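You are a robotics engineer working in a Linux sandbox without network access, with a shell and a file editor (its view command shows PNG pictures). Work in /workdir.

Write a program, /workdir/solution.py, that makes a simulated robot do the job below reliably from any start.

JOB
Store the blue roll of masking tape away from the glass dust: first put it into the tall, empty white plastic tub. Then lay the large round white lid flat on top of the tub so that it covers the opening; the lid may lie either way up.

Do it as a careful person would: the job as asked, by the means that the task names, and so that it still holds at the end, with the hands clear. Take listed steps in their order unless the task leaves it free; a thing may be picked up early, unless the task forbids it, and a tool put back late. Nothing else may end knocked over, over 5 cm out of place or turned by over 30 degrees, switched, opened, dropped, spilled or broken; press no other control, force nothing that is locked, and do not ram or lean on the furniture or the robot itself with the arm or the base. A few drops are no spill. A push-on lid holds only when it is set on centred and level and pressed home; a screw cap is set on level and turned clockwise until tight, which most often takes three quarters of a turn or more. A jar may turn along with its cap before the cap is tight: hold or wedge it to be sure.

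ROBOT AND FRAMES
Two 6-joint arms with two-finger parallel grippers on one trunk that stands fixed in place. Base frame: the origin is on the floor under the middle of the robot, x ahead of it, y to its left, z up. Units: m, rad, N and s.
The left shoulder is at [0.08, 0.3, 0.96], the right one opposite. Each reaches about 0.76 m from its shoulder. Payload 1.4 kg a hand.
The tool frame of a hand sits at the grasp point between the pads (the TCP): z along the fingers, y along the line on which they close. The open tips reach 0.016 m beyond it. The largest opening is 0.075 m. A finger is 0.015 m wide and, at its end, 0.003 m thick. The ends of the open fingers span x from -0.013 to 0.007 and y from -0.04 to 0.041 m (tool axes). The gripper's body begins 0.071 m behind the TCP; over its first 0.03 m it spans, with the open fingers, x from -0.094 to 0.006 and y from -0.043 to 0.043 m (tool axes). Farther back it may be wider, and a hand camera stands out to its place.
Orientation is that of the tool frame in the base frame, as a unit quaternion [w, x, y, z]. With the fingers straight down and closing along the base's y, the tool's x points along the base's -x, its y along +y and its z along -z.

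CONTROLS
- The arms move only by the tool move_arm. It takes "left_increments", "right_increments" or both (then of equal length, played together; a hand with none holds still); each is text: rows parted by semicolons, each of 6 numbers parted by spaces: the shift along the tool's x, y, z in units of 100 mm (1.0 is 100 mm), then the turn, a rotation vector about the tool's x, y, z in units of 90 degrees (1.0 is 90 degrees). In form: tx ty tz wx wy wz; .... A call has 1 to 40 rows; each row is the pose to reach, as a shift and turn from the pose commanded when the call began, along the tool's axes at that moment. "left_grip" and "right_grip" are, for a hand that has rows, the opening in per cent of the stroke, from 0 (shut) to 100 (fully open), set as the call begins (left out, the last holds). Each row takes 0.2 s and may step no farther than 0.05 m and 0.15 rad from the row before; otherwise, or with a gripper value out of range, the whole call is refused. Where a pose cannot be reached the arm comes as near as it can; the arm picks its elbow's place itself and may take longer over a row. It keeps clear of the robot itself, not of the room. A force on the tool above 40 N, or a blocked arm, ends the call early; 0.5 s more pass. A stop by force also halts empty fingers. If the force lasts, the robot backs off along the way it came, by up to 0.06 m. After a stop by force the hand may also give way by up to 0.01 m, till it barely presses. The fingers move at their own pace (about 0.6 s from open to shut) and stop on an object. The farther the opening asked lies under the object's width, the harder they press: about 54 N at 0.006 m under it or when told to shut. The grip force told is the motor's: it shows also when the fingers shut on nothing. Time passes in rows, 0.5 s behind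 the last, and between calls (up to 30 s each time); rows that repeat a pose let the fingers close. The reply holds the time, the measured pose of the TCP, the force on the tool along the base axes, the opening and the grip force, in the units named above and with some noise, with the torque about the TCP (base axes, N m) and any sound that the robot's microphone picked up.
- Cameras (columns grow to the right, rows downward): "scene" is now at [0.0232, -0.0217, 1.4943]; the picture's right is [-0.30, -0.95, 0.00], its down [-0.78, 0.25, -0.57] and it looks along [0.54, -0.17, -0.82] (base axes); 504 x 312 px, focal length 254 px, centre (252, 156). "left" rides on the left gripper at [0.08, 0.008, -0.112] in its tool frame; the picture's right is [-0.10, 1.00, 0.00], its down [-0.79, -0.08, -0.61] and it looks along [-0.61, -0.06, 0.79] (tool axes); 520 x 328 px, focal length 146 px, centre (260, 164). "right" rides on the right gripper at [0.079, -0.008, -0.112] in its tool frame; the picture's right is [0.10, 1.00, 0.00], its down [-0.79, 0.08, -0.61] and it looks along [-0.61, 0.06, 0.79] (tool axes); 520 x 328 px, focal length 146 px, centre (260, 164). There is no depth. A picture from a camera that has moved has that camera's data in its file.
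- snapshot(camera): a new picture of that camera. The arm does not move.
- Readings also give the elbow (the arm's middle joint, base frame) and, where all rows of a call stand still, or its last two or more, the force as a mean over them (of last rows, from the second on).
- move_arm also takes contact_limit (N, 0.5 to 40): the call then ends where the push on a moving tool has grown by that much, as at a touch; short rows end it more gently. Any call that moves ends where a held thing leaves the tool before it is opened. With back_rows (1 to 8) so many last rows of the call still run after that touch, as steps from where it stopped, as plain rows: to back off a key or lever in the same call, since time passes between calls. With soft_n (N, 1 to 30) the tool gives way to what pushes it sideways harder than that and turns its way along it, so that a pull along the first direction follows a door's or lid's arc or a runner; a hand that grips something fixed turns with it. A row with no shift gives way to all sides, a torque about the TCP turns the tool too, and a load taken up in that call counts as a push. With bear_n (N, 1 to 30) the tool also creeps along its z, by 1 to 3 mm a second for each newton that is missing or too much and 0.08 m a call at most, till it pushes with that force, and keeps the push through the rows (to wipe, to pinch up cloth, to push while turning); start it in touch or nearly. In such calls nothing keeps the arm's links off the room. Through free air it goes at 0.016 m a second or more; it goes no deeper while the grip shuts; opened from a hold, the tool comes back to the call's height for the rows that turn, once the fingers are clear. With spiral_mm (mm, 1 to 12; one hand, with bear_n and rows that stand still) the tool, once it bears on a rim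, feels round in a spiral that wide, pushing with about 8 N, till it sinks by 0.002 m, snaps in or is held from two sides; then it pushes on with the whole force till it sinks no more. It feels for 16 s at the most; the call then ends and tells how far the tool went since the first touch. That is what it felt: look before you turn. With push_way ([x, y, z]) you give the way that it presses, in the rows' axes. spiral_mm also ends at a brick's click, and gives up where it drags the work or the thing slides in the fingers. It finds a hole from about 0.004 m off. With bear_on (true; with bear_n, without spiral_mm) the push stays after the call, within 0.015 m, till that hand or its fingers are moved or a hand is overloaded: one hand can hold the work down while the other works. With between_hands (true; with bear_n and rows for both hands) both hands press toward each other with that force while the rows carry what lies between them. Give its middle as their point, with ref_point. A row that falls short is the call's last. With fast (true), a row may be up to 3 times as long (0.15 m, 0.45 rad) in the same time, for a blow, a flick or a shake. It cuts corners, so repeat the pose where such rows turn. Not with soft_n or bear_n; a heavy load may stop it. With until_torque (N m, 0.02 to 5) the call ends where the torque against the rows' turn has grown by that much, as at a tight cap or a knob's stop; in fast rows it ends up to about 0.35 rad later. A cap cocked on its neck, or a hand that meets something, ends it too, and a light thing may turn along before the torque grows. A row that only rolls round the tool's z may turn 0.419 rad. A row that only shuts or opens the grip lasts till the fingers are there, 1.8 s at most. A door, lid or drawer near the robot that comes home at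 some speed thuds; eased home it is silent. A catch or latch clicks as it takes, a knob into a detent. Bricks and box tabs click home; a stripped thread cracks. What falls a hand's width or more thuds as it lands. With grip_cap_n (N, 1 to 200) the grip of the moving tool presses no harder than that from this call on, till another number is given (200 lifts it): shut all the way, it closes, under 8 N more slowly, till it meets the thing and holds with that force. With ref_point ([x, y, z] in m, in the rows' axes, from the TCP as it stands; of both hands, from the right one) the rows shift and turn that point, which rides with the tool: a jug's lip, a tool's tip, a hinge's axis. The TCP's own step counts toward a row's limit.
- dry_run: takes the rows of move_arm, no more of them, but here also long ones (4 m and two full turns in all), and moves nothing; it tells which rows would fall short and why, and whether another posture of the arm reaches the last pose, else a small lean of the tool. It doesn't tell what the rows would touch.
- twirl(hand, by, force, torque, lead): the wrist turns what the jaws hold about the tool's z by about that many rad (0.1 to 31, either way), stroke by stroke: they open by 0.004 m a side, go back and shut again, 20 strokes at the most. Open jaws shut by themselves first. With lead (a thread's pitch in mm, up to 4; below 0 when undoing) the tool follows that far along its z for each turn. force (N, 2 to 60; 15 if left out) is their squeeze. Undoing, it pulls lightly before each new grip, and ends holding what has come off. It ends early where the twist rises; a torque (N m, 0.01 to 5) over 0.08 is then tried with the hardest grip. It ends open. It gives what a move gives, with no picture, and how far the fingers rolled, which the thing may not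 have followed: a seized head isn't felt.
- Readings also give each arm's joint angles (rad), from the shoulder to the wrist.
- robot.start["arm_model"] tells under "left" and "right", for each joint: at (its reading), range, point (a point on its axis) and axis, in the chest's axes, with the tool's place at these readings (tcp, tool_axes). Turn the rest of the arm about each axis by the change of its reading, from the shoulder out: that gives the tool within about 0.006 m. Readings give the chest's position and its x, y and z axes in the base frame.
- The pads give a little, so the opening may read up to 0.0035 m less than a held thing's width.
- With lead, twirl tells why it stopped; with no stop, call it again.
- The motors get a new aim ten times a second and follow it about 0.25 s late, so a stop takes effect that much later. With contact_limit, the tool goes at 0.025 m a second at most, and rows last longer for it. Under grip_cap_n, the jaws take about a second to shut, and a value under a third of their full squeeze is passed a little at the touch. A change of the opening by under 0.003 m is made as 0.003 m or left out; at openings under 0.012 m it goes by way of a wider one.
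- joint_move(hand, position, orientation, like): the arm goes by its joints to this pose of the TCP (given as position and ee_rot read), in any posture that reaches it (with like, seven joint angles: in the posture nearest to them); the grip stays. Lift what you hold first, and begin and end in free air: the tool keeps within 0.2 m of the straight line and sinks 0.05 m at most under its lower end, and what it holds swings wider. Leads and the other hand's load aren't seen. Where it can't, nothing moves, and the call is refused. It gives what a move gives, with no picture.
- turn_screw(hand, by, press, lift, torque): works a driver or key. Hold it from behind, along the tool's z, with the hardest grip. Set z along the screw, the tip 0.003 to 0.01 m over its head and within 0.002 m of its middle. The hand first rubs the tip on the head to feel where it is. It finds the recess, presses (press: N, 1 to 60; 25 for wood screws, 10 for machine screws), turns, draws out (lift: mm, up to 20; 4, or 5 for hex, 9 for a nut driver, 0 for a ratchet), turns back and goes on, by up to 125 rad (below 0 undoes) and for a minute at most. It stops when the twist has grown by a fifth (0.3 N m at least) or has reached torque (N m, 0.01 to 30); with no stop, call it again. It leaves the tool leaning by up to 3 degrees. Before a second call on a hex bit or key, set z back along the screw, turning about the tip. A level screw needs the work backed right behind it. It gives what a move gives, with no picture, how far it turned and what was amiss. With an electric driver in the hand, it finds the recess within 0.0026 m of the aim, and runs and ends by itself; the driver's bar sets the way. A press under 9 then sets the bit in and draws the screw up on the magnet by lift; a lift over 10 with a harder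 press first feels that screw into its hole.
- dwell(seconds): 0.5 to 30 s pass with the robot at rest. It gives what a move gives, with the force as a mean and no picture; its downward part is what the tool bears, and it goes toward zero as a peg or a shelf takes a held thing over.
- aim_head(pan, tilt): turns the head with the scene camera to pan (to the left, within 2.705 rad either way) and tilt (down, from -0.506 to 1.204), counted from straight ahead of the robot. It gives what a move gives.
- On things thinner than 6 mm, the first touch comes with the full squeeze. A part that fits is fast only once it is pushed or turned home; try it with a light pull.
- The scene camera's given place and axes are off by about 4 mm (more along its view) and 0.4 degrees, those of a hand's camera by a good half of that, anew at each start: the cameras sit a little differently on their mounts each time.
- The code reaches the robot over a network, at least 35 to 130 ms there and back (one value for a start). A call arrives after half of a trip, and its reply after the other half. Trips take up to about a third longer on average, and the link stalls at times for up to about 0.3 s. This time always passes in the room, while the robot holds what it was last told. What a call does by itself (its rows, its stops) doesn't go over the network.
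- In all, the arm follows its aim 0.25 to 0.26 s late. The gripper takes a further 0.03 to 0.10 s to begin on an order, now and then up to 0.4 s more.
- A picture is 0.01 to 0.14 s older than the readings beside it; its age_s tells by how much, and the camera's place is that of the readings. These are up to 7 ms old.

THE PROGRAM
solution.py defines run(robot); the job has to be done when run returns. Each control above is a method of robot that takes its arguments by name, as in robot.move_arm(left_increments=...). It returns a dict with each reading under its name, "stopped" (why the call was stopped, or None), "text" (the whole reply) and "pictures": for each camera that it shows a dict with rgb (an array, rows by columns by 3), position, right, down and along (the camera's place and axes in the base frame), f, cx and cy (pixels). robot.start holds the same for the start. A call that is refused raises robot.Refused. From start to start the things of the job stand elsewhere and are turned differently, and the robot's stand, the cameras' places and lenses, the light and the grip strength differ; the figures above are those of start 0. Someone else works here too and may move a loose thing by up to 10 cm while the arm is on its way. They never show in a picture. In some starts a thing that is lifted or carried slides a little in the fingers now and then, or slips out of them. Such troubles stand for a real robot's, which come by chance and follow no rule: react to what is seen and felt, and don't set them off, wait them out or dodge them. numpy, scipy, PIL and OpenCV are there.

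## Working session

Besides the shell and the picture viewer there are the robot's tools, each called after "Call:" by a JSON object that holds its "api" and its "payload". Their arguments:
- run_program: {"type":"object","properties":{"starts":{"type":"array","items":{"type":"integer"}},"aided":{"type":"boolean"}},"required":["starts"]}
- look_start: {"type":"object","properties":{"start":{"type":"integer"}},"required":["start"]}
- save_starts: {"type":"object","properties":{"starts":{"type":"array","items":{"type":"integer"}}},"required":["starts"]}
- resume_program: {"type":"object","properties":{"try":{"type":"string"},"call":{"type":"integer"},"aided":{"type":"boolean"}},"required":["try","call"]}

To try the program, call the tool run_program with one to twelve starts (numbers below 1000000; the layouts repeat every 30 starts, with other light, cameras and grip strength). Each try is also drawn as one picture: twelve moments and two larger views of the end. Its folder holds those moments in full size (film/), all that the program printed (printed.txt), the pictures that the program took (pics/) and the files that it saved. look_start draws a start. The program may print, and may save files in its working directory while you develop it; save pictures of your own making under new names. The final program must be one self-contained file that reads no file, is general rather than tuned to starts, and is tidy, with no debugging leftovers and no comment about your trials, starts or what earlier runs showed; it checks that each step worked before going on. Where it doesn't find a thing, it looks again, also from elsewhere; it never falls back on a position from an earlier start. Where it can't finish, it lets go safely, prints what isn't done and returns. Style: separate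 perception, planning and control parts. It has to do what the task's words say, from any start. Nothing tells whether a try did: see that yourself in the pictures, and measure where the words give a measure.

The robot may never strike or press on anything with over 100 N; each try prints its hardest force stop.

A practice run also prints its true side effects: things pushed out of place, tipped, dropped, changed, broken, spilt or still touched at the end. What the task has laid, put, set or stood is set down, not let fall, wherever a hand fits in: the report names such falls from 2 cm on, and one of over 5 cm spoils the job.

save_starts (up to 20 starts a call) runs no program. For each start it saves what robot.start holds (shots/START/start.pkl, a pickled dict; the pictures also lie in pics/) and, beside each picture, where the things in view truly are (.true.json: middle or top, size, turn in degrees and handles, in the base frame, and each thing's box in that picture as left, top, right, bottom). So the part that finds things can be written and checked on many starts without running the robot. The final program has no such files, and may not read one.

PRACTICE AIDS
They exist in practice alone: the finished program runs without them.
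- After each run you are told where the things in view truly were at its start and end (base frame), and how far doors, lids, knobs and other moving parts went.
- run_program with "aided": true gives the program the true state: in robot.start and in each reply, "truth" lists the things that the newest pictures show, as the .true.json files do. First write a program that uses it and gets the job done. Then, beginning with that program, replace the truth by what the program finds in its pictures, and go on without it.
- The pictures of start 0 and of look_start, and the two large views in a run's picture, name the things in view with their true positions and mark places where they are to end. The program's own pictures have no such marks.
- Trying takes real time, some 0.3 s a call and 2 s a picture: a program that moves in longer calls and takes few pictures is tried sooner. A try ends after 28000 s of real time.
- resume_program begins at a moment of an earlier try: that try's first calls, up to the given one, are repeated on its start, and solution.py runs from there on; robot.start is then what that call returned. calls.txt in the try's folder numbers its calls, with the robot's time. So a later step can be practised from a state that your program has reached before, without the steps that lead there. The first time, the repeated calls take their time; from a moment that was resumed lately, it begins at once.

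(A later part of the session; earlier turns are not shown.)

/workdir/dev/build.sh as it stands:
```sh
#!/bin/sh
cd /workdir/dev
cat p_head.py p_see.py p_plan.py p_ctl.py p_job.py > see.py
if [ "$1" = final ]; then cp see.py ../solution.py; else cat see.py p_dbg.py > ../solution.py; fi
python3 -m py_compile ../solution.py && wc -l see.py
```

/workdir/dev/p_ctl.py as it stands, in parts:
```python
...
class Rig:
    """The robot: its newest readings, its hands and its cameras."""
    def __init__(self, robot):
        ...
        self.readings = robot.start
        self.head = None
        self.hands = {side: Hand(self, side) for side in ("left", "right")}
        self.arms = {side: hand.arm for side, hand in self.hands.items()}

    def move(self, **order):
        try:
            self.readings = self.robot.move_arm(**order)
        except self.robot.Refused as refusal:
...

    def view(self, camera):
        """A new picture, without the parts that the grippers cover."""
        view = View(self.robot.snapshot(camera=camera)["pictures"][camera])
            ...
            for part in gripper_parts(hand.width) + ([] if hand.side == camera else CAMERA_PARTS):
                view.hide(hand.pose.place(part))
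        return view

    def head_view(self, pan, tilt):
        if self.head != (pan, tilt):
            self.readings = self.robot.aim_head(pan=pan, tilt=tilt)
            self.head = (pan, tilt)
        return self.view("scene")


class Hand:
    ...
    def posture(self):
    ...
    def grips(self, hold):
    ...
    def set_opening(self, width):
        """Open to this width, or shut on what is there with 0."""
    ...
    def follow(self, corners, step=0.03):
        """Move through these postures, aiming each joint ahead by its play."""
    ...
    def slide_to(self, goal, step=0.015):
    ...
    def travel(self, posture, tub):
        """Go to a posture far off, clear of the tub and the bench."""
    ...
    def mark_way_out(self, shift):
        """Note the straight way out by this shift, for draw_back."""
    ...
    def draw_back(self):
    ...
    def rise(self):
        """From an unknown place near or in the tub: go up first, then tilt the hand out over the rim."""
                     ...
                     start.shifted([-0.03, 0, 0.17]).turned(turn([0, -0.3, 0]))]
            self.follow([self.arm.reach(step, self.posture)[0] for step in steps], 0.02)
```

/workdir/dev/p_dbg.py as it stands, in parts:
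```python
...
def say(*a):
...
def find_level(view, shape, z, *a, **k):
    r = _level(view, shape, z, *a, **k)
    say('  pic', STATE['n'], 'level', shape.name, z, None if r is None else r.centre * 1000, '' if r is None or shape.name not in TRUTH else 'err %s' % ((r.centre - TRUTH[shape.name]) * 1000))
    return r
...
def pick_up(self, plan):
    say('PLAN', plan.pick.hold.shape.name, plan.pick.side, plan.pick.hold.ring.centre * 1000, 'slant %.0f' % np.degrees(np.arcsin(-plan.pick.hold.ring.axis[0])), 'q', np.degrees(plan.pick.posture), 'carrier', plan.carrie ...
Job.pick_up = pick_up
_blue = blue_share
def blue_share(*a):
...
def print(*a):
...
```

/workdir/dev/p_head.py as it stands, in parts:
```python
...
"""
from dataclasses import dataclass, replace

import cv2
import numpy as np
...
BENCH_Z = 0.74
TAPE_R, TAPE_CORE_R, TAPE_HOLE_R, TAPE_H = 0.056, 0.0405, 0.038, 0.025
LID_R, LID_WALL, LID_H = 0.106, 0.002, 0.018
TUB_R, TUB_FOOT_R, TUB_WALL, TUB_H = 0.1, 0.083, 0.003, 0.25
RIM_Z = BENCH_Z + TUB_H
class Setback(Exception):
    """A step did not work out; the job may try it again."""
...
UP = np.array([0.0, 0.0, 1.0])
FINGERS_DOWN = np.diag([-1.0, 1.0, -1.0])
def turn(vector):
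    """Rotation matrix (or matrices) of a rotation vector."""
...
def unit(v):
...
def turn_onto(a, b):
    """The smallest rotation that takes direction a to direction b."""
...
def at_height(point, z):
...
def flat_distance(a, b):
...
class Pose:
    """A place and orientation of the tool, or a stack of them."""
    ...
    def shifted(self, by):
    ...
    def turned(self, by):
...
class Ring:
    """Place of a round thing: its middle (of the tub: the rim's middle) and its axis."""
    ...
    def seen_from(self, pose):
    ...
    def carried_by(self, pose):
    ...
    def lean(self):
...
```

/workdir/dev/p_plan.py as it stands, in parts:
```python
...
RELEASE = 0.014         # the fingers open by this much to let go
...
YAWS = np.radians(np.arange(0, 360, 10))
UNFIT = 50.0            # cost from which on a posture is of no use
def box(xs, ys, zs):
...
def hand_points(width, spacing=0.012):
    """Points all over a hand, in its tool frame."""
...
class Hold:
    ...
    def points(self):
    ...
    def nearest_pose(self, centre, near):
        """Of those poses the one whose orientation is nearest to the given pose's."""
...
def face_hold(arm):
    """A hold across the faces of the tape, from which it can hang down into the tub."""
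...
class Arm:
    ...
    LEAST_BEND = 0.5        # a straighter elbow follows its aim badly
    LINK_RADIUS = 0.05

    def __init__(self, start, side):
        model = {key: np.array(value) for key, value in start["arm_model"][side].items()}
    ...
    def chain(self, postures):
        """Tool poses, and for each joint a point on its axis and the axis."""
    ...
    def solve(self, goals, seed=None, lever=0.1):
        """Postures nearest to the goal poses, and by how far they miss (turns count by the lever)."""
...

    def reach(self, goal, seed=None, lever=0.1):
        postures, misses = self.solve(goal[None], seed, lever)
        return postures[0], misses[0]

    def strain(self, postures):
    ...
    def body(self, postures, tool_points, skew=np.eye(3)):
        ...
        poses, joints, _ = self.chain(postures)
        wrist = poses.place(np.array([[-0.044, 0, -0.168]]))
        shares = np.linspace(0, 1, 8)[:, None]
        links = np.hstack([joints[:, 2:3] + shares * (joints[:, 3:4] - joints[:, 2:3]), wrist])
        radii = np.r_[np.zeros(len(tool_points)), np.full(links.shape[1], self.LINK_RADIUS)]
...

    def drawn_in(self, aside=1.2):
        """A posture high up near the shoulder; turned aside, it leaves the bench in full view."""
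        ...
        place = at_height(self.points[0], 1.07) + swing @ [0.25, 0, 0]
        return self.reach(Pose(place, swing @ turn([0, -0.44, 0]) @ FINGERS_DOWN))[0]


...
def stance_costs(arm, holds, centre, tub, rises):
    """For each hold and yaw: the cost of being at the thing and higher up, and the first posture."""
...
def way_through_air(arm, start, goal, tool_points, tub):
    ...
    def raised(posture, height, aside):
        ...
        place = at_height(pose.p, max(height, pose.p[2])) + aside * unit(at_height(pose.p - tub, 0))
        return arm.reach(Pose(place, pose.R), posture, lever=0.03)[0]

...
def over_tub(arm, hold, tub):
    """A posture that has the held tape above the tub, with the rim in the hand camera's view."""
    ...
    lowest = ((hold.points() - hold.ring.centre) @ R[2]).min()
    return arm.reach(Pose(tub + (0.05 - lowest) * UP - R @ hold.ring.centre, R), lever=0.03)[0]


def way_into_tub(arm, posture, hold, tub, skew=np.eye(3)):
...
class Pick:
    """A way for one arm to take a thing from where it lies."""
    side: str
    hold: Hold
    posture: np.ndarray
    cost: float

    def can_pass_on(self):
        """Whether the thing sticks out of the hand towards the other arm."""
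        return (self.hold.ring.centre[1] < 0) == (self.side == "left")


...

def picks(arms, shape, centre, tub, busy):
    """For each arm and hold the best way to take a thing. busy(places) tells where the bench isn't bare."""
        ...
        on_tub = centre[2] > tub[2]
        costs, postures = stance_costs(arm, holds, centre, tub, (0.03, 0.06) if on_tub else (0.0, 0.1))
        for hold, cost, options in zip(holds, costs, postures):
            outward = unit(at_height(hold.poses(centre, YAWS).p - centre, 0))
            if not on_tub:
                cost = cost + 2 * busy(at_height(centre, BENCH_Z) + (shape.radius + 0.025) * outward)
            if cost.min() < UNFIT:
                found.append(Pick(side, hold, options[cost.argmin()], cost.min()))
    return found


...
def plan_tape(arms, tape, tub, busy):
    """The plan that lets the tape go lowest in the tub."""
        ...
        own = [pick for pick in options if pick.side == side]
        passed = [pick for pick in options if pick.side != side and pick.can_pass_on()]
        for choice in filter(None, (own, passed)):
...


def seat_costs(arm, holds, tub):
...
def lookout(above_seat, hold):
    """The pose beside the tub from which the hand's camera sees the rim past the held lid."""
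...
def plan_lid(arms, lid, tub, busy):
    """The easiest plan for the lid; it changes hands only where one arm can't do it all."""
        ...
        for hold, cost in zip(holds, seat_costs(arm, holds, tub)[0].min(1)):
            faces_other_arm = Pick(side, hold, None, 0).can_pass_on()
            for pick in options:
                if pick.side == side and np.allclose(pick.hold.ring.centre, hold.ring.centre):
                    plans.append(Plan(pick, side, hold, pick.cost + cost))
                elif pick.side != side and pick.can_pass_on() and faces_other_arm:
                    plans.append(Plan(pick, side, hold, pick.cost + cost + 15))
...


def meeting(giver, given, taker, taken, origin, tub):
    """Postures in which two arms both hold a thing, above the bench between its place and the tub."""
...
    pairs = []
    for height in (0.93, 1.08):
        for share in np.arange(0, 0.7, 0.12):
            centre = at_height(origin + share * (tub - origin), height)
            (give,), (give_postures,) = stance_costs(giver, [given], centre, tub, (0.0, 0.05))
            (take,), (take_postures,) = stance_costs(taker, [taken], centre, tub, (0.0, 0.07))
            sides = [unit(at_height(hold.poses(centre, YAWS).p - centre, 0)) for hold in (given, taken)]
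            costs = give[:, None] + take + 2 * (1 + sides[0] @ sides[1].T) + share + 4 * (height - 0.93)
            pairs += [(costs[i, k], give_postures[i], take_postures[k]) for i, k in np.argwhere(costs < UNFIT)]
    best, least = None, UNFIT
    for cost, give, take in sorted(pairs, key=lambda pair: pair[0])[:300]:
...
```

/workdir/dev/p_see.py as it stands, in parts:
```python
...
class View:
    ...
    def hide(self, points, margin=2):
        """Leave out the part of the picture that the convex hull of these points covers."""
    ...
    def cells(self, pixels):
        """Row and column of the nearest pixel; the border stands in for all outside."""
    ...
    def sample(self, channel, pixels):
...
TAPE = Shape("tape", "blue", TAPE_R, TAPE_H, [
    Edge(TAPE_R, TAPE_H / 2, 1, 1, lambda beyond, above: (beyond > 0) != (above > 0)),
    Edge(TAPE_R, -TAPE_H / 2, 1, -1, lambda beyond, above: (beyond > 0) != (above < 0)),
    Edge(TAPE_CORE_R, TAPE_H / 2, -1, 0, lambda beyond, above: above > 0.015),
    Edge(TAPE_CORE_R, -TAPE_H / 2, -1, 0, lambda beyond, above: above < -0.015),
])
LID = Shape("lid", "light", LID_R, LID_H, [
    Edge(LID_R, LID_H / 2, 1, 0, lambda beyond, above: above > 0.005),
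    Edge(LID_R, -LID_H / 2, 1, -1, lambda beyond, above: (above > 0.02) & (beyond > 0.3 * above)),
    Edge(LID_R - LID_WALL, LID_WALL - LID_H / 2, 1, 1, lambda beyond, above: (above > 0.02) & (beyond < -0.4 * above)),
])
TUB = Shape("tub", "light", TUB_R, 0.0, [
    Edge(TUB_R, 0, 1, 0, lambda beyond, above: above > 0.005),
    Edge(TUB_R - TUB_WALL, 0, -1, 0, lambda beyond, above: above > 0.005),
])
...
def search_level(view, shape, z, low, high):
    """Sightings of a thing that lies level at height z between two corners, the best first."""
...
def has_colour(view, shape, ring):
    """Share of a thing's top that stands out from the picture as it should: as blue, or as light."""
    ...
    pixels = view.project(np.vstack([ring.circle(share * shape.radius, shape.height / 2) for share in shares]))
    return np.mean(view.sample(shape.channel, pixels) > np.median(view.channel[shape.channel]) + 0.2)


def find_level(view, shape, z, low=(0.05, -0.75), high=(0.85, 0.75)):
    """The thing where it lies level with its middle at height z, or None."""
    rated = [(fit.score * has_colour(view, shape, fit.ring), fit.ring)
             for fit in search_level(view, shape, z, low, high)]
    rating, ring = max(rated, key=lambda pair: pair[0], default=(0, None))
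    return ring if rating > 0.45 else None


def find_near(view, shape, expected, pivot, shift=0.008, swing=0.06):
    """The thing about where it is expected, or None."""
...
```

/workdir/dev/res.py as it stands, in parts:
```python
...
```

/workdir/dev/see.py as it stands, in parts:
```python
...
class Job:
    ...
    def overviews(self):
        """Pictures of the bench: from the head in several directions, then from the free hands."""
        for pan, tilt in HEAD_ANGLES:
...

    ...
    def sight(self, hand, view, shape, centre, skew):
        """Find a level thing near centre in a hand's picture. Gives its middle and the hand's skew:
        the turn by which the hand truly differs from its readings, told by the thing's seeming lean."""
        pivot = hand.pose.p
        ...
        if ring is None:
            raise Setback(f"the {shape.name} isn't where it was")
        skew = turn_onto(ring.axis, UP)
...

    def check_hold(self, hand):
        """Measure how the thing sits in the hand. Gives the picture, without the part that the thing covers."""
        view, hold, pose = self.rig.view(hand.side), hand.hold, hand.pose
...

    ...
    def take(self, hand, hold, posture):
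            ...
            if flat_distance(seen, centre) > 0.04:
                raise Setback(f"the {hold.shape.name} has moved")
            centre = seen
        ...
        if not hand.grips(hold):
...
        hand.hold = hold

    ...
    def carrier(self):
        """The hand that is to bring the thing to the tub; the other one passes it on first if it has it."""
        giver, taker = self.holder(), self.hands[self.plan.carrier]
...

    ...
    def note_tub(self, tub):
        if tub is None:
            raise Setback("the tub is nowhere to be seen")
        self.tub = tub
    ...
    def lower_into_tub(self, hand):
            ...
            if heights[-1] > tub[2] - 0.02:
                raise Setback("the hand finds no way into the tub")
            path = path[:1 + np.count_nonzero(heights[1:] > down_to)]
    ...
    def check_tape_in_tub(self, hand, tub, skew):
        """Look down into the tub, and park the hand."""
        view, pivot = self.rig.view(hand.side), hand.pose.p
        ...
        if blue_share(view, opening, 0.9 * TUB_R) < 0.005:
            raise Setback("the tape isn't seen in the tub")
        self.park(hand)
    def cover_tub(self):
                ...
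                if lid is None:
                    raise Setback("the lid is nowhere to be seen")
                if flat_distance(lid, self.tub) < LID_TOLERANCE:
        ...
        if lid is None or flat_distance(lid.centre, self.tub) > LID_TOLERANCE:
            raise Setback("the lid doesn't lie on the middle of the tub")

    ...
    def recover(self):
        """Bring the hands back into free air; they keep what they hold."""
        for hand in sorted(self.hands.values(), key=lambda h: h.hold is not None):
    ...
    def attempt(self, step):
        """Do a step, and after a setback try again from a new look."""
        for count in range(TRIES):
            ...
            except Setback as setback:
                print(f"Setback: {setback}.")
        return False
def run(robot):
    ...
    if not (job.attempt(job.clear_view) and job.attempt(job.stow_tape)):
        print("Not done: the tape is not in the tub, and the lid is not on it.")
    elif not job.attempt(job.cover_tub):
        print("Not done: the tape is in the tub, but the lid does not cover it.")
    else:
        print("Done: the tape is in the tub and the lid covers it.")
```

```bash
cd /workdir/dev; python3 - <<'EOF'
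s=open('p_plan.py').read()
a=s.index('def meeting('); b=s.index('    best, least = None, UNFIT')
s=s[:a]+'''def meeting(giver, given, taker, taken, origin, tub):
    """Postures in which two arms both hold a thing, over the bench near where it lay."""
    giver_hand, taker_hand = hand_points(given.thickness + RELEASE), hand_points(taken.opening)
    pairs = []
    for height, share, inward in product((0.92, 1.08), (0, 0.2, 0.4), (0, 0.06, 0.12, 0.2)):
        place = at_height(origin + share * (tub - origin), 0)
        centre = at_height(place - inward * unit(place), height)
        (give,), (give_postures,) = stance_costs(giver, [given], centre, tub, (0.0, 0.05))
        (take,), (take_postures,) = stance_costs(taker, [taken], centre, tub, (0.0, 0.07))
        sides = [unit(at_height(hold.poses(centre, YAWS).p - centre, 0)) for hold in (given, taken)]
        costs = give[:, None] + take + 2 * (1 + sides[0] @ sides[1].T) + share + 100 * inward ** 2 + 4 * height
        pairs += [(costs[i, k], give_postures[i], take_postures[k]) for i, k in np.argwhere(costs < UNFIT)]
'''+s[b:]
s=s.replace('''    hold: Hold
    posture: np.ndarray
    cost: float

    def can_pass_on(self):
        """Whether the thing sticks out of the hand towards the other arm."""
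        return (self.hold.ring.centre[1] < 0) == (self.side == "left")
''','''    hold: Hold
    pose: Pose
    cost: float
''')
s=s.replace('''def picks(arms''','''def faces_other_arm(side, hold):
    """Whether a thing held by its wall sticks out of the hand towards the other arm."""
    return (hold.ring.centre[1] < 0) == (side == "left")


def picks(arms''')
s=s.replace('''        costs, postures = stance_costs(arm, holds, centre, tub, (0.03, 0.06) if on_tub else (0.0, 0.1))
        for hold, cost, options in zip(holds, costs, postures):
            outward = unit(at_height(hold.poses(centre, YAWS).p - centre, 0))
            if not on_tub:
''','''        costs, _ = stance_costs(arm, holds, centre, tub, (0.03, 0.06) if on_tub else (0.0, 0.1))
        for hold, cost in zip(holds, costs):
            poses = hold.poses(centre, YAWS)
            if not on_tub:
                outward = unit(at_height(poses.p - centre, 0))
''')
s=s.replace("options[cost.argmin()], cost.min()","poses[cost.argmin()], cost.min()")
s=s.replace("pick.side != side and pick.can_pass_on()]","pick.side != side and faces_other_arm(pick.side, pick.hold)]")
s=s.replace('''            faces_other_arm = Pick(side, hold, None, 0).can_pass_on()
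''','')
s=s.replace("pick.can_pass_on() and faces_other_arm:","faces_other_arm(pick.side, pick.hold) and faces_other_arm(side, hold):")
open('p_plan.py','w').write(s)
s=open('p_head.py').read()
s=s.replace("from dataclasses import dataclass, replace\n","from dataclasses import dataclass, replace\nfrom itertools import product\n")
open('p_head.py','w').write(s)
s=open('p_see.py').read()
s=s.replace('''def find_level(view, shape, z, low=(0.05, -0.75), high=(0.85, 0.75)):
    """The thing where it lies level with its middle at height z, or None."""
    rated = [(fit.score * has_colour(view, shape, fit.ring), fit.ring)
             for fit in search_level(view, shape, z, low, high)]
    rating, ring = max(rated, key=lambda pair: pair[0], default=(0, None))
    return ring if rating > 0.45 else None
''','''def find_level(view, shape, z, near=(0.45, 0.0), within=(0.42, 0.75)):
    """The middle of a thing that lies level with its middle at height z, or None."""
    rated = [(fit.score * has_colour(view, shape, fit.ring), fit.ring.centre)
             for fit in search_level(view, shape, z, np.subtract(near, within), np.add(near, within))]
    rating, centre = max(rated, key=lambda pair: pair[0], default=(0, None))
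    return centre if rating > 0.45 else None
''')
s=s.replace('''    return np.mean(view.sample(shape.channel, pixels) > np.median(view.channel[shape.channel]) + 0.2)
''','''    stands_out = view.sample(shape.channel, pixels) > np.median(view.channel[shape.channel]) + 0.2
    seen = ~view.hidden[view.cells(pixels)]
    return (stands_out & seen).sum() / (seen.sum() + 1)
''')
open('p_see.py','w').write(s)
s=open('p_ctl.py').read()
s=s.replace('''        """A new picture, without the parts that the grippers cover."""''','''        """A new picture, without the parts that the grippers, and for the head the forearms, cover."""''')
s=s.replace('''                view.hide(hand.pose.place(part))
''','''                view.hide(hand.pose.place(part))
            if camera == "scene":
                for part in hand.arm.link_parts(hand.posture):
                    view.hide(part)
''')
open('p_ctl.py','w').write(s)
s=open('p_plan.py').read()
s=s.replace('''    def drawn_in(''','''    def link_parts(self, posture):
        """Points round the forearm and round the wrist."""
        poses, (joints,), _ = self.chain(posture[None])
        ball = self.LINK_RADIUS * unit(box(*[(-1, 0, 1)] * 3))
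        ends = joints[2], joints[3], poses[0].place(self.WRIST)
        return [np.vstack([first + ball, second + ball]) for first, second in zip(ends, ends[1:])]

    def drawn_in(''')
s=s.replace("        wrist = poses.place(np.array([[-0.044, 0, -0.168]]))\n","").replace("joints[:, 2:3]), wrist])","joints[:, 2:3]), poses.place(self.WRIST)])")
s=s.replace("    LINK_RADIUS = 0.05\n","    LINK_RADIUS = 0.05\n    WRIST = np.array([[-0.044, 0, -0.168]])     # in the tool frame\n")
open('p_plan.py','w').write(s)
s=open('p_dbg.py').read()
s=s.replace("None if r is None else r.centre * 1000","None if r is None else r * 1000").replace("((r.centre - TRUTH","((r - TRUTH").replace("'q', np.degrees(plan.pick.posture)","'at', plan.pick.pose.p*1000")
s=s.replace("'level', shape.name, z,","'level', shape.name, round(z,4),")
open('p_dbg.py','w').write(s)
EOF
cat > p_job.py <<'EOF'


# --------------------------------------------------------------------------------- job

HEAD_ANGLES = [(0.0, 0.95), (0.5, 1.0), (-0.5, 1.0)]
LID_ON_TUB_Z = RIM_Z + LID_H / 2
LID_TOLERANCE = 0.006
TRIES = 6


class Job:
    def __init__(self, robot):
        self.rig = Rig(robot)
        self.hands = self.rig.hands
        self.tub = None         # middle of its rim, as the head camera sees it
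        self.plan = None        # for the thing in hand

    # Looking.

    def overviews(self):
        """Pictures of the bench: from the head in several directions, then from the free hands."""
        for pan, tilt in HEAD_ANGLES:
            yield self.rig.head_view(pan, tilt)
        for hand in self.hands.values():
            if not hand.hold:
                hand.follow([hand.arm.drawn_in(-0.3)])
                view = self.rig.view(hand.side)
                hand.follow([hand.arm.drawn_in()])
                yield view

    def search(self, shape, *heights):
        """The middle of a thing that lies level at one of these heights, and the picture that shows it."""
        for view in self.overviews():
            for z in heights:
                if (centre := find_level(view, shape, z)) is not None:
                    return centre, view
        return None, None

    def find_tub(self):
        tub, _ = self.search(TUB, RIM_Z)
        if tub is None:
            raise Setback("the tub is nowhere to be seen")
        self.tub = tub

    def sight(self, hand, view, shape, centre, skew):
        """Find a level thing near centre in a hand's picture. Gives its middle and the hand's skew:
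        the turn by which the hand truly differs from its readings, told by the thing's seeming lean."""
        pivot = hand.pose.p
        expected = Ring(pivot + skew.T @ (centre - pivot), skew.T @ UP)
        ring = find_near(view, shape, expected, pivot)
        if ring is None:
            raise Setback(f"the {shape.name} isn't where it was")
        skew = turn_onto(ring.axis, UP)
        return pivot + skew @ (ring.centre - pivot), skew

    def check_hold(self, hand):
        """Measure how the thing sits in the hand. Gives the picture, without the part that the thing covers."""
        view, hold, pose = self.rig.view(hand.side), hand.hold, hand.pose
        ring = find_near(view, hold.shape, hold.ring.carried_by(pose), pose.p, shift=0.004)
        if ring is not None:
            hand.hold = replace(hold, ring=ring.seen_from(pose))
        view.hide(pose.place(hand.hold.points()))
        return view

    # Taking things.

    def take(self, hand, hold, aim):
        """Close in on a thing by sight and grip it; aim is about the pose of the hand then."""
        planned = centre = hold.ring.carried_by(aim).centre
        way_out, skew = aim.R @ hold.way_out, np.eye(3)
        hand.set_opening(hold.opening)
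        hand.travel(hand.arm.near(aim.shifted(0.05 * way_out + 0.06 * UP)), self.tub)
        for back, most_change in ((0.05, 0.05), (0.025, 0.02), (0.008, 0.015)):
            seen, skew = self.sight(hand, self.rig.view(hand.side), hold.shape, centre, skew)
            if np.linalg.norm(seen - centre) > most_change:
                raise Setback(f"the {hold.shape.name} has moved")
            centre = seen
            goal = hold.nearest_pose(centre, aim).turned(skew.T)
            hand.mark_way_out(goal.p + 0.07 * way_out - hand.pose.p)
            hand.slide_to(goal.shifted(back * way_out))
        hand.slide_to(goal, 0.006)
        hand.set_opening(0)
        if not hand.grips(hold):
            raise Setback(f"the {hand.side} hand missed the {hold.shape.name}")
        hand.hold, hand.way_back = hold, []

    def pick_up(self, plan):
        self.plan = plan
        hand = self.hands[plan.pick.side]
        self.take(hand, plan.pick.hold, plan.pick.pose)
        hand.slide_to(hand.pose.shifted((0.1 if hand.pose.p[2] < RIM_Z else 0.05) * UP))
        self.check_hold(hand)

    def holder(self):
        return next((hand for hand in self.hands.values() if hand.hold), None)

    def carrier(self):
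        """The hand that is to bring the thing to the tub; the other one passes it on first if it has it."""
        giver, taker = self.holder(), self.hands[self.plan.carrier]
        if giver is not taker:
            give, take = meeting(giver.arm, giver.hold, taker.arm, self.plan.hold, self.plan.pick.place(), self.tub)
            giver.travel(give, self.tub)
            self.take(taker, self.plan.hold, taker.arm.pose(take))
            self.let_go(giver, 0.06)
            self.park(giver)
        return taker

    def let_go(self, hand, rise=0.0):
        """Open a little and draw back: straight up by rise, or else the way that the hand came."""
        hold, hand.hold = hand.hold, None
        hand.set_opening(hold.thickness + RELEASE)
        if rise:
            hand.mark_way_out(rise * UP)
        hand.draw_back()

    def park(self, hand):
        if self.tub is None:
            hand.follow([hand.arm.drawn_in()])
        else:
            hand.travel(hand.arm.drawn_in(), self.tub)

    # The steps.

    def clear_view(self):
        for hand in self.hands.values():
            hand.rise()
            self.park(hand)

    def stow_tape(self):
        self.find_tub()
        if not self.holder():
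            tape, view = self.search(TAPE, BENCH_Z + TAPE_H / 2)
            if tape is None:
                hand = min(self.hands.values(), key=lambda h: flat_distance(h.arm.points[0], self.tub))
                hand.travel(over_tub(hand.arm, face_hold(hand.arm), self.tub), self.tub)
                return self.check_tape_in_tub(hand, self.tub, np.eye(3))
            self.pick_up(plan_tape(self.rig.arms, tape, self.tub, lambda places: clutter(view, places)))
        self.lower_into_tub(self.carrier())

    def lower_into_tub(self, hand):
        hand.travel(over_tub(hand.arm, hand.hold, self.tub), self.tub)
        tub, skew = seen_from_above = self.sight(hand, self.check_hold(hand), TUB, self.tub, np.eye(3))
        for down_to in (RIM_Z - 0.04, BENCH_Z):
            path, heights = way_into_tub(hand.arm, hand.posture, hand.hold, tub, skew)
            if heights[-1] > tub[2] - 0.02:
                raise Setback("the hand finds no way into the tub")
            path = path[:1 + np.count_nonzero(heights[1:] > down_to)]
            hand.way_back = [*path[::-1], *hand.way_back]
            hand.follow(path, 0.012)
            if down_to > BENCH_Z:
                tub, skew = self.sight(hand, self.check_hold(hand), TUB, tub, skew)
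        self.let_go(hand)
        self.check_tape_in_tub(hand, *seen_from_above)

    def check_tape_in_tub(self, hand, tub, skew):
        """Look down into the tub, and park the hand."""
        view, pivot = self.rig.view(hand.side), hand.pose.p
        tub, skew = self.sight(hand, view, TUB, tub, skew)
        opening = Ring(pivot + skew.T @ (tub - pivot), skew.T @ UP)
        if blue_share(view, opening, 0.9 * TUB_R) < 0.005:
            raise Setback("the tape isn't seen in the tub")
        self.park(hand)

    def cover_tub(self):
        if self.holder():
            self.find_tub()
        else:
            lid, view = self.search(LID, BENCH_Z + LID_H / 2, LID_ON_TUB_Z)
            if lid is None:
                raise Setback("the lid is nowhere to be seen")
            if lid[2] < RIM_Z:
                self.find_tub()
            elif flat_distance(lid, self.tub) < LID_TOLERANCE:
                return
            self.pick_up(plan_lid(self.rig.arms, lid, self.tub, lambda places: clutter(view, places)))
        self.lay_on_tub(self.carrier())
        off = self.lid_offset(LID_ON_TUB_Z)
        if off is None or np.linalg.norm(off) > LID_TOLERANCE:
            raise Setback("the lid doesn't lie on the middle of the tub")

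    def lid_offset(self, z):
        """How far the head camera sees the lid off the tub's middle, given the lid's height."""
        lid = find_level(self.rig.head_view(*HEAD_ANGLES[0]), LID, z, self.tub[:2], (0.04, 0.04))
        return None if lid is None else at_height(lid - self.tub, 0)

    def lay_on_tub(self, hand):
        (costs,), (postures,) = seat_costs(hand.arm, [hand.hold], self.tub)
        aim = hand.arm.pose(postures[costs.argmin()])
        hand.travel(hand.arm.near(lookout(aim, hand.hold)), self.tub)
        tub, skew = self.sight(hand, self.check_hold(hand), TUB, self.tub, np.eye(3))
        seat = tub + LID_H / 2 * UP

        def lower_to(gap, step):
            hand.slide_to(hand.hold.nearest_pose(seat + gap * UP, aim).turned(skew.T), step)

        lower_to(0.04, 0.02)
        hand.mark_way_out(0.02 * UP)
        self.check_hold(hand)
        for _ in range(3):
            lower_to(0.008, 0.01)
            self.check_hold(hand)
            lid = hand.hold.ring.carried_by(hand.pose.turned(skew)).centre
            off = self.lid_offset(LID_ON_TUB_Z + lid[2] - seat[2])
            if off is None:
                break
            seat = at_height(lid - off, seat[2])
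            if np.linalg.norm(off) < 0.004:
                break
        lower_to(0.0, 0.004)
        self.let_go(hand, 0.05)
        self.park(hand)

    # Trying again, and giving up.

    def recover(self):
        """Bring the hands back into free air; they keep what they hold."""
        for hand in sorted(self.hands.values(), key=lambda h: h.hold is not None):
            if not hand.hold and hand.way_back:
                hand.set_opening(max(hand.width, 0.04))
            hand.draw_back()
            self.park(hand)

    def attempt(self, step):
        """Do a step, and after a setback try again from a new look."""
        for count in range(TRIES):
            try:
                if count:
                    self.recover()
                step()
                return True
            except Setback as setback:
                print(f"Setback: {setback}.")
        return False


def run(robot):
    job = Job(robot)
    if not (job.attempt(job.clear_view) and job.attempt(job.stow_tape)):
        print("Not done: the tape is not in the tub, and the lid is not on it.")
    elif not job.attempt(job.cover_tub):
        print("Not done: the tape is in the tub, but the lid does not cover it.")
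    else:
        print("Done: the tape is in the tub and the lid covers it.")
EOF
python3 - <<'EOF'
s=open('p_plan.py').read()
s=s.replace('''    pose: Pose
    cost: float
''','''    pose: Pose
    cost: float

    def place(self):
        return self.hold.ring.carried_by(self.pose).centre
''')
s=s.replace('''    def reach(self, goal, seed=None, lever=0.1):
        postures, misses = self.solve(goal[None], seed, lever)
        return postures[0], misses[0]
''','''    def near(self, goal, seed=None):
        """The posture for one pose; where it must, it gives up some of the pose's turn."""
        return self.solve(goal[None], self.solve(goal[None], seed)[0], lever=0.03)[0][0]
''')
s=s.replace("self.reach(Pose(place, swing @ turn([0, -0.44, 0]) @ FINGERS_DOWN))[0]","self.near(Pose(place, swing @ turn([0, -0.44, 0]) @ FINGERS_DOWN))")
s=s.replace("arm.reach(Pose(place, pose.R), posture, lever=0.03)[0]","arm.near(Pose(place, pose.R), posture)")
s=s.replace("arm.reach(Pose(tub + (0.05 - lowest) * UP - R @ hold.ring.centre, R), lever=0.03)[0]","arm.near(Pose(tub + (0.05 - lowest) * UP - R @ hold.ring.centre, R))")
open('p_plan.py','w').write(s)
s=open('p_ctl.py').read()
s=s.replace("self.arm.reach(step, self.posture)[0]","self.arm.near(step, self.posture)")
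s=s.replace('''        self.head = None
''','''        self.head = None
        self.newest = None      # picture of the head camera, while nothing has moved since
''')
s=s.replace('''    def move(self, **order):
''','''    def move(self, **order):
        self.newest = None
''')
s=s.replace('''            self.head = (pan, tilt)
        return self.view("scene")
''','''            self.head, self.newest = (pan, tilt), None
        self.newest = self.newest or self.view("scene")
        return self.newest
''')
open('p_ctl.py','w').write(s)
s=open('p_dbg.py').read()
s=s.replace("_blue = blue_share","""_off = Job.lid_offset
def lid_offset(self, z):
    o = _off(self, z); say('  OFFSET', None if o is None else o * 1000, 'z %.1f' % (z * 1000), 'true', (TRUTH['lid'] - TRUTH['tub'] * [1, 1, 0]) * 1000 if 'lid' in TRUTH else ''); return o
Job.lid_offset = lid_offset
_blue = blue_share""")
open('p_dbg.py','w').write(s)
EOF
grep -n "reach(" p_*.py; ./build.sh; python3 t10.py | grep -v LID | cut -c1-130
```

```text
1149 see.py
0 [0.52 0.12] [ 0.51 -0.09] [ 0.5  -0.37] TAPE left s-1 sl25 c0.0 -> right [ 0. -1.  0.] c5.5 1.0s
   meet [ 0.27  0.67  1.14  0.89  1.54 -0.07] [ 0.74  0.83  2.04 -1.29  1.44 -1.57] [0.5  0.08 0.92] 0.9sTraceback (most recent call last):
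  File "/workdir/dev/t10.py", line 13, in <module>
    P=S.plan_lid(A,lid,tub,busy); print('   LID',d(P),P.pick.posture,'%.1fs'%(time.time()-t0))
                                                      ^^^^^^^^^^^^^^
AttributeError: 'Pick' object has no attribute 'posture'
```

Call:
{"api": "run_program", "payload": {"starts": [0,2,19,21,3,7], "aided": true}}

```text
start 0: the program ran to its end; ended at 161 s after 80 calls; force stops 0; side effects: none; picture: runs/010_start0/film.png
truly, at the start (base frame, m): masking tape middle [0.523, 0.12, 0.752], turned -109.0 degrees; kiln wash tub middle [0.501, -0.37, 0.865], turned 2.0 degrees; kiln wash tub lid middle [0.509, -0.092, 0.749], turned -83.0 degrees; marker pen middle [0.55, 0.32, 0.749], turned -90.0 degrees; coral base on its handle middle [0.724, 0.391, 0.767], turned -90.0 degrees; spark lighter middle [0.705, 0.058, 0.75], turned -90.0 degrees; lighter button middle [0.705, 0.087, 0.761], slid to -0.0 (shut 0.0, open 0.006); ultraviolet hand lamp middle [0.705, -0.177, 0.754], turned -90.0 degrees; glass mashing tweezers middle [0.75, 0.075, 0.748], turned -90.0 degrees; hood fan switch middle [0.665, 0.64, 0.777], turned to 0.0 degrees (shut 0.0, open 90.0)
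truly, at the end (base frame, m): masking tape middle [0.514, -0.349, 0.756], turned 4.0 degrees; kiln wash tub middle [0.502, -0.37, 0.865], turned 4.0 degrees; kiln wash tub lid middle [0.505, -0.372, 0.999], turned -136.0 degrees
truly, parts that move: lighter button slides from 0 (shut) to 6 (open) mm: -0 at the start, -0 to -0 on the way, -0 at the end; hood fan switch turns from 0 (shut) to 90 (open) degrees: 0 at the start, 0 to 0 on the way, 0 at the end; tweezer arm turns from 0 (shut) to 5 (open) degrees: -0 at the start, -0 to -0 on the way, -0 at the end; ultraviolet lamp slider slides from 0 (shut) to 8 (open) mm: -0 at the start, -0 to -0 on the way, -0 at the end
Setback: the lid isn't where it was.
Done: the tape is in the tub and the lid covers it.

start 2: the program ran to its end; ended at 257 s after 160 calls; force stops 0; side effects: none; picture: runs/010_start2/film.png
truly, at the start (base frame, m): masking tape middle [0.541, 0.301, 0.752], turned 167.0 degrees; kiln wash tub middle [0.569, -0.227, 0.865], turned -25.0 degrees; kiln wash tub lid middle [0.588, 0.068, 0.749], turned -93.0 degrees; marker pen middle [0.6, 0.47, 0.749], turned -90.0 degrees; lighter button middle [0.755, 0.237, 0.761], slid to -0.0 (shut 0.0, open 0.006); spark lighter middle [0.755, 0.208, 0.75], turned -90.0 degrees; glass mashing tweezers middle [0.8, 0.225, 0.748], turned -90.0 degrees; coral base on its handle middle [0.774, 0.541, 0.767], turned -90.0 degrees; tweezer arm middle [0.812, 0.203, 0.748], turned to -0.0 degrees (shut 0.0, open 5.0)
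truly, at the end (base frame, m): masking tape middle [0.598, -0.237, 0.8], turned 99.0 degrees; kiln wash tub middle [0.569, -0.227, 0.865], turned -25.0 degrees; kiln wash tub lid middle [0.563, -0.225, 0.999], turned -113.0 degrees
truly, parts that move: lighter button slides from 0 (shut) to 6 (open) mm: -0 at the start, -0 to -0 on the way, -0 at the end; tweezer arm turns from 0 (shut) to 5 (open) degrees: -0 at the start, -0 to -0 on the way, -0 at the end; ultraviolet lamp slider slides from 0 (shut) to 8 (open) mm: -0 at the start, -0 to -0 on the way, -0 at the end; kiln door turns from 0 (shut) to 92 (open) degrees: 0 at the start, 0 to 0 on the way, 0 at the end; kiln rod flap turns from 0 (shut) to 120 (open) degrees: -0 at the start, -0 to -0 on the way, -0 at the end
Setback: the tape isn't where it was.
Setback: the tape left the left hand.
Setback: the lid doesn't lie on the middle of the tub.
Setback: the lid doesn't lie on the middle of the tub.
Done: the tape is in the tub and the lid covers it.

start 19: the program ran to its end; ended at 152 s after 80 calls; force stops 0; side effects: none; picture: runs/010_start19/film.png
truly, at the start (base frame, m): masking tape middle [0.272, 0.211, 0.752], turned -118.0 degrees; kiln wash tub middle [0.617, -0.154, 0.865], turned -70.0 degrees; kiln wash tub lid middle [0.445, 0.049, 0.749], turned -45.0 degrees; lighter button middle [0.437, 0.277, 0.761], slid to -0.0 (shut 0.0, open 0.006); spark lighter middle [0.458, 0.256, 0.75], turned -45.0 degrees; glass mashing tweezers middle [0.477, 0.301, 0.748], turned -45.0 degrees; tungsten pick middle [0.499, 0.343, 0.747], turned -45.0 degrees; tweezer arm middle [0.501, 0.294, 0.748], turned to -0.0 degrees (shut 0.0, open 5.0); graphite reamer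 middle [0.521, 0.362, 0.749], turned -45.0 degrees; coral base on its handle middle [0.235, 0.505, 0.767], turned -45.0 degrees; graphite paddle middle [0.582, 0.373, 0.75], turned -45.0 degrees; marker pen middle [0.163, 0.332, 0.749], turned -45.0 degrees; blue wave on its handle middle [0.429, 0.518, 0.77], turned 46.0 degrees; frit dish middle [0.693, 0.205, 0.753], turned -45.0 degrees; ultraviolet hand lamp middle [0.624, 0.09, 0.754], turned -45.0 degrees; green turtle on its handle middle [0.399, 0.604, 0.748], turned 45.0 degrees
truly, at the end (base frame, m): masking tape middle [0.627, -0.132, 0.756], turned 77.0 degrees; kiln wash tub middle [0.618, -0.154, 0.865], turned -70.0 degrees; kiln wash tub lid middle [0.62, -0.157, 0.999], turned -57.0 degrees; coral base on its handle middle [0.235, 0.505, 0.767], turned -45.0 degrees; clear glass tube middle [0.297, 0.692, 0.766], turned 45.0 degrees; marker pen middle [0.163, 0.332, 0.749], turned -45.0 degrees; thin clear rod middle [0.276, 0.714, 0.761], turned 45.0 degrees; white glass rod middle [0.228, 0.752, 0.761], turned 45.0 degrees; luminescent green rod middle [0.258, 0.739, 0.761], turned 45.0 degrees; coral glass rod middle [0.205, 0.772, 0.761], turned 45.0 degrees; rod rack middle [0.244, 0.746, 0.753], turned -45.0 degrees; sea green glass rod middle [0.196, 0.805, 0.761], turned 45.0 degrees; blue wave on its handle middle [0.429, 0.518, 0.77], turned 46.0 degrees; green turtle on its handle middle [0.399, 0.604, 0.748], turned 45.0 degrees
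truly, parts that move: lighter button slides from 0 (shut) to 6 (open) mm: -0 at the start, -0 to -0 on the way, -0 at the end; tweezer arm turns from 0 (shut) to 5 (open) degrees: -0 at the start, -0 to -0 on the way, -0 at the end; hood fan switch turns from 0 (shut) to 90 (open) degrees: 0 at the start, 0 to 0 on the way, 0 at the end; ultraviolet lamp slider slides from 0 (shut) to 8 (open) mm: -0 at the start, -0 to -0 on the way, -0 at the end
Setback: the tape has moved.
Done: the tape is in the tub and the lid covers it.

start 21: the program ran to its end; ended at 95 s after 63 calls; force stops 0; side effects: none; picture: runs/010_start21/film.png
truly, at the start (base frame, m): masking tape middle [0.222, 0.477, 0.752], turned 121.0 degrees; kiln wash tub middle [0.593, 0.046, 0.865], turned 90.0 degrees; kiln wash tub lid middle [0.351, 0.273, 0.749], turned 58.0 degrees; coral base on its handle middle [0.129, 0.753, 0.767], turned -45.0 degrees; spark lighter middle [0.352, 0.504, 0.75], turned -45.0 degrees; marker pen middle [0.057, 0.58, 0.749], turned -45.0 degrees; lighter button middle [0.331, 0.525, 0.761], slid to -0.0 (shut 0.0, open 0.006); tungsten pick middle [0.392, 0.59, 0.747], turned -45.0 degrees; glass mashing tweezers middle [0.371, 0.548, 0.748], turned -45.0 degrees; graphite reamer middle [0.415, 0.61, 0.749], turned -45.0 degrees; tweezer arm middle [0.395, 0.541, 0.748], turned to -0.0 degrees (shut 0.0, open 5.0); blue wave on its handle middle [0.323, 0.766, 0.77], turned 46.0 degrees; graphite paddle middle [0.476, 0.62, 0.75], turned -45.0 degrees; green turtle on its handle middle [0.293, 0.851, 0.748], turned 45.0 degrees; clear glass tube middle [0.191, 0.94, 0.766], turned 45.0 degrees; thin clear rod middle [0.17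, 0.961, 0.761], turned 45.0 degrees
truly, at the end (base frame, m): masking tape middle [0.222, 0.477, 0.752], turned 121.0 degrees; kiln wash tub middle [0.593, 0.046, 0.865], turned 90.0 degrees; kiln wash tub lid middle [0.351, 0.273, 0.749], turned 58.0 degrees; spark lighter middle [0.352, 0.504, 0.75], turned -45.0 degrees; marker pen middle [0.057, 0.58, 0.749], turned -45.0 degrees; lighter button middle [0.331, 0.525, 0.761], slid to -0.0 (shut 0.0, open 0.006); glass mashing tweezers middle [0.371, 0.548, 0.748], turned -45.0 degrees; coral base on its handle middle [0.129, 0.753, 0.767], turned -45.0 degrees; tweezer arm middle [0.395, 0.541, 0.748], turned to -0.0 degrees (shut 0.0, open 5.0); tungsten pick middle [0.392, 0.59, 0.747], turned -45.0 degrees; graphite reamer middle [0.415, 0.61, 0.749], turned -45.0 degrees; graphite paddle middle [0.476, 0.62, 0.75], turned -45.0 degrees; blue wave on its handle middle [0.323, 0.766, 0.77], turned 46.0 degrees; ultraviolet lamp slider middle [0.519, 0.337, 0.769], slid to -0.0 (shut 0.0, open 0.008); ultraviolet hand lamp middle [0.518, 0.338, 0.754], turned -45.0 degrees; frit dish middle [0.587, 0.453, 0.753], turned -45.0 degrees
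truly, parts that move: lighter button slides from 0 (shut) to 6 (open) mm: -0 at the start, -0 to -0 on the way, -0 at the end; tweezer arm turns from 0 (shut) to 5 (open) degrees: -0 at the start, -0 to -0 on the way, -0 at the end; ultraviolet lamp slider slides from 0 (shut) to 8 (open) mm: -0 at the start, -0 to -0 on the way, -0 at the end
Setback: the tape isn't where it was.
Setback: the tape isn't where it was.
Setback: the tape isn't where it was.
Setback: the tape isn't where it was.
Setback: the tape isn't where it was.
Setback: the tape isn't where it was.
Not done: the tape is not in the tub, and the lid is not on it.

start 3: the program ran to its end; ended at 130 s after 72 calls; force stops 0; side effects: none; picture: runs/010_start3/film.png
truly, at the start (base frame, m): masking tape middle [0.462, 0.206, 0.752], turned -169.0 degrees; kiln wash tub middle [0.522, -0.381, 0.865], turned 1.0 degrees; kiln wash tub lid middle [0.475, -0.043, 0.749], turned 174.0 degrees; marker pen middle [0.5, 0.37, 0.749], turned -90.0 degrees; coral base on its handle middle [0.674, 0.441, 0.767], turned -90.0 degrees; spark lighter middle [0.655, 0.108, 0.75], turned -90.0 degrees; lighter button middle [0.655, 0.137, 0.761], slid to -0.0 (shut 0.0, open 0.006); glass mashing tweezers middle [0.7, 0.125, 0.748], turned -90.0 degrees; tungsten pick middle [0.745, 0.14, 0.747], turned -90.0 degrees; tweezer arm middle [0.712, 0.103, 0.748], turned to -0.0 degrees (shut 0.0, open 5.0); ultraviolet hand lamp middle [0.655, -0.127, 0.754], turned -90.0 degrees; graphite reamer middle [0.775, 0.138, 0.749], turned -90.0 degrees; quench jar middle [0.725, -0.33, 0.79], turned -90.0 degrees; scrap glass tin middle [0.7, -0.435, 0.77], turned -90.0 degrees; lid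 middle [0.735, -0.245, 0.81], turned -90.0 degrees; coral frit jar middle [0.735, -0.245, 0.776], turned -90.0 degrees
truly, at the end (base frame, m): masking tape middle [0.524, -0.401, 0.8], turned 70.0 degrees; kiln wash tub middle [0.522, -0.381, 0.865], turned 1.0 degrees; kiln wash tub lid middle [0.519, -0.379, 0.999], turned 122.0 degrees
truly, parts that move: lighter button slides from 0 (shut) to 6 (open) mm: -0 at the start, -0 to -0 on the way, -0 at the end; tweezer arm turns from 0 (shut) to 5 (open) degrees: -0 at the start, -0 to -0 on the way, -0 at the end; kiln door turns from 0 (shut) to 92 (open) degrees: 0 at the start, 0 to 0 on the way, 0 at the end; kiln rod flap turns from 0 (shut) to 120 (open) degrees: -0 at the start, -0 to -0 on the way, -0 at the end; ultraviolet lamp slider slides from 0 (shut) to 8 (open) mm: -0 at the start, -0 to -0 on the way, -0 at the end
Done: the tape is in the tub and the lid covers it.

start 7: the program ran to its end; ended at 139 s after 70 calls; force stops 0; side effects: none; picture: runs/010_start7/film.png
truly, at the start (base frame, m): masking tape middle [0.449, 0.153, 0.752], turned -86.0 degrees; kiln wash tub middle [0.529, -0.334, 0.865], turned 87.0 degrees; kiln wash tub lid middle [0.453, -0.061, 0.749], turned 95.0 degrees; marker pen middle [0.5, 0.37, 0.749], turned -90.0 degrees; coral base on its handle middle [0.674, 0.441, 0.767], turned -90.0 degrees; spark lighter middle [0.655, 0.108, 0.75], turned -90.0 degrees; lighter button middle [0.655, 0.137, 0.761], slid to -0.0 (shut 0.0, open 0.006); glass mashing tweezers middle [0.7, 0.125, 0.748], turned -90.0 degrees; tungsten pick middle [0.745, 0.14, 0.747], turned -90.0 degrees; tweezer arm middle [0.712, 0.103, 0.748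], turned to -0.0 degrees (shut 0.0, open 5.0); ultraviolet hand lamp middle [0.655, -0.127, 0.754], turned -90.0 degrees; graphite reamer middle [0.775, 0.138, 0.749], turned -90.0 degrees; quench jar middle [0.725, -0.33, 0.79], turned -90.0 degrees; scrap glass tin middle [0.7, -0.435, 0.77], turned -90.0 degrees; lid middle [0.735, -0.245, 0.81], turned -90.0 degrees; coral frit jar middle [0.735, -0.245, 0.776], turned -90.0 degrees
truly, at the end (base frame, m): masking tape middle [0.55, -0.343, 0.756], turned -35.0 degrees; kiln wash tub middle [0.53, -0.334, 0.865], turned 87.0 degrees; kiln wash tub lid middle [0.529, -0.334, 0.999], turned 97.0 degrees
truly, parts that move: lighter button slides from 0 (shut) to 6 (open) mm: -0 at the start, -0 to -0 on the way, -0 at the end; tweezer arm turns from 0 (shut) to 5 (open) degrees: -0 at the start, -0 to -0 on the way, -0 at the end; kiln door turns from 0 (shut) to 92 (open) degrees: 0 at the start, 0 to 0 on the way, 0 at the end; kiln rod flap turns from 0 (shut) to 120 (open) degrees: -0 at the start, -0 to -0 on the way, -0 at the end; ultraviolet lamp slider slides from 0 (shut) to 8 (open) mm: -0 at the start, -0 to -0 on the way, -0 at the end
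Done: the tape is in the tub and the lid covers it.
```

```bash
cd /workdir; python3 dev/res.py 010_ 'PRINT|STOP|HEARD|OFFSET' ; python3 dev/res.py 010_start21 'PLAN|near|move' | head -12; python3 dev/res.py 010_start0 'PLAN lid|near lid|level lid' | head -8
```

```text
== 010_start0
109.3 PRINT Setback: the lid isn't where it was.
152.7 OFFSET [-2.1 2.1 0. ] z 1004.8 true [ 1. -1. 1009.]
160.4 OFFSET [ 2.5 -2.1 0. ] z 999.0 true [ 3. -2. 999.]
160.4 PRINT Done: the tape is in the tub and the lid covers it.
== 010_start19
26.6 PRINT Setback: the tape has moved.
141.1 OFFSET None z 1006.4 true [ 0. -4. 1004.]
151.9 OFFSET [ 3. -3.2 0. ] z 999.0 true [ 2. -3. 999.]
151.9 PRINT Done: the tape is in the tub and the lid covers it.
== 010_start2
27.1 PRINT Setback: the tape isn't where it was.
54.0 STOP stopped in row 6 (left hand): the held thing left the tool; the commanded pose is now the measured one
54.0 PRINT Setback: the tape left the left hand.
170.1 OFFSET [ 4.7 -6.3 0. ] z 1007.3 true [ -1. -2. 1012.]
171.5 OFFSET [-1.7 3.7 0. ] z 1004.1 true [ -9. 5. 1010.]
172.8 OFFSET [-1.5 0.4 0. ] z 1009.9 true [ -9. 3. 1016.]
182.0 OFFSET [-8.8 1.3 0. ] z 999.0 true [ -9. 3. 999.]
182.0 PRINT Setback: the lid doesn't lie on the middle of the tub.
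208.5 OFFSET [ 9.6 -0.6 0. ] z 1002.9 true [ 2. 2. 1009.]
210.1 OFFSET [-0.2 -2.4 0. ] z 1003.7 true [ -9. 1. 1011.]
219.5 OFFSET [-10. 3. 0.] z 999.0 true [-11. 4. 999.]
219.5 PRINT Setback: the lid doesn't lie on the middle of the tub.
246.1 OFFSET [ 3.2 -6.2 0. ] z 1004.4 true [ -1. -3. 1008.]
247.4 OFFSET [ 0.3 -0.1 0. ] z 1007.7 true [ -3. 2. 1011.]
257.0 OFFSET [-5.3 0.9 0. ] z 999.0 true [ -6. 2. 999.]
257.0 PRINT Done: the tape is in the tub and the lid covers it.
== 010_start21
24.5 PRINT Setback: the tape isn't where it was.
38.5 PRINT Setback: the tape isn't where it was.
52.4 PRINT Setback: the tape isn't where it was.
66.5 PRINT Setback: the tape isn't where it was.
80.4 PRINT Setback: the tape isn't where it was.
94.7 PRINT Setback: the tape isn't where it was.
94.7 PRINT Not done: the tape is not in the tub, and the lid is not on it.
== 010_start3
120.6 OFFSET [ 9. -1. 0.] z 1004.2 true [ 4. 2. 1006.]
122.0 OFFSET [-1.6 0.3 0. ] z 1009.4 true [ -5. 3. 1011.]
130.0 OFFSET [-0.9 0. 0. ] z 999.0 true [ -3. 2. 999.]
130.0 PRINT Done: the tape is in the tub and the lid covers it.
== 010_start7
129.7 OFFSET None z 1008.0 true [ -6. 0. 1007.]
139.3 OFFSET [-1.7 -0.7 0. ] z 999.0 true [ -1. 0. 999.]
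139.3 PRINT Done: the tape is in the tub and the lid covers it.
== 010_start21
4.2 move left to [ 175.2 621.3 1053. ] err [-0.9 0.2 1.9] [ 0. -0.2 -0.2 0.1 0.3 -0.1] w 0.0297 F [-0.2, -2.1, -2.4]
7.6 move left to [ 150.5 533.1 1070. ] err [ 0.9 -1. 0.8] [ 0.1 -0.1 -0.1 0.1 -0.3 0.2] w 0.0297 F [-0.4, 1.8, 2.2]
12.1 move right to [ 366.7 -300.9 1054.5] err [ 0. -0.2 2.9] [-0. -0.2 -0.4 0.2 0. 0. ] w 0.0302 F [-2.3, -0.6, -2.6]
15.4 move right to [ 150.5 -532.9 1070. ] err [-0.9 1.2 -0.4] [-0.2 -0.3 0.3 0. -0.1 0.4] w 0.0302 F [1.2, -1.0, 1.7]
16.8 PLAN tape left [ 3.4 -47. 9.3] slant 20 at [185. 510.6 762.4] carrier left [-0.3 0. -0.9] cost 0.0 11.8
22.1 move left to [185. 510.6 872.4] err [-0.4 -1.6 -1.2] [ 0. 0.3 -0.1 0.3 -0.1 0.2] w 0.0446 F [-0.6, 0.2, 1.9]
22.1 pic 2 near tape score 0.81 agr 0.81 view 1.00 d [ 0.8 -16.6 4.2] dlean 0.8
24.5 move left to [184.3 494.8 815.8] err [-0.7 -1.1 -1.5] [-0.1 0.4 -0. 0.1 -0.1 0.1] w 0.0446 F [0.1, 0.7, 1.4]
24.5 pic 3 near tape score 0.44 agr 0.45 view 0.90 d [ 3.9 4.5 -4.4] dlean 1.4
27.5 move left to [184.3 494.8 835.8] err [ 0.3 -0.1 -1.1] [-0.2 -0. 0.4 -0.6 -0.4 -0.1] w 0.0446 F [-1.9, 0.0, 2.7]
30.2 move left to [ 150.5 533.1 1070. ] err [ 0.6 -0.2 1.7] [ 0.4 -0.3 -0.1 -0.1 0.4 0.4] w 0.0446 F [0.6, -0.2, -2.7]
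== 010_start0
96.0 pic 12 level lid 0.749 [507.3 -93.9 749. ] err [-1.7 -1.9 -0. ]
96.0 PLAN lid right [ 6.4 -105. 11.1] slant 30 at [454.8 -3. 761.9] carrier right [-0.5 0. -0.9] cost 0.1 0.4
107.0 pic 13 near lid score 0.91 agr 0.96 view 0.78 d [ 7.6 11.5 2.1] dlean 0.7
109.3 pic 14 near lid score 0.28 agr 0.33 view 0.51 d [-21.6 -19.4 33.6] dlean 3.2
122.7 pic 15 level lid 0.749 [548.1 -12.1 749. ] err [-3.9 -2.1 -0. ]
122.7 PLAN lid right [ 6.4 105. 11.1] slant 30 at [ 584.1 -110.8 761.9] carrier right [-0.5 0. -0.9] cost 0.1 0.4
133.0 pic 16 near lid score 0.84 agr 0.87 view 0.82 d [2.8 6.4 2.9] dlean 1.0
```

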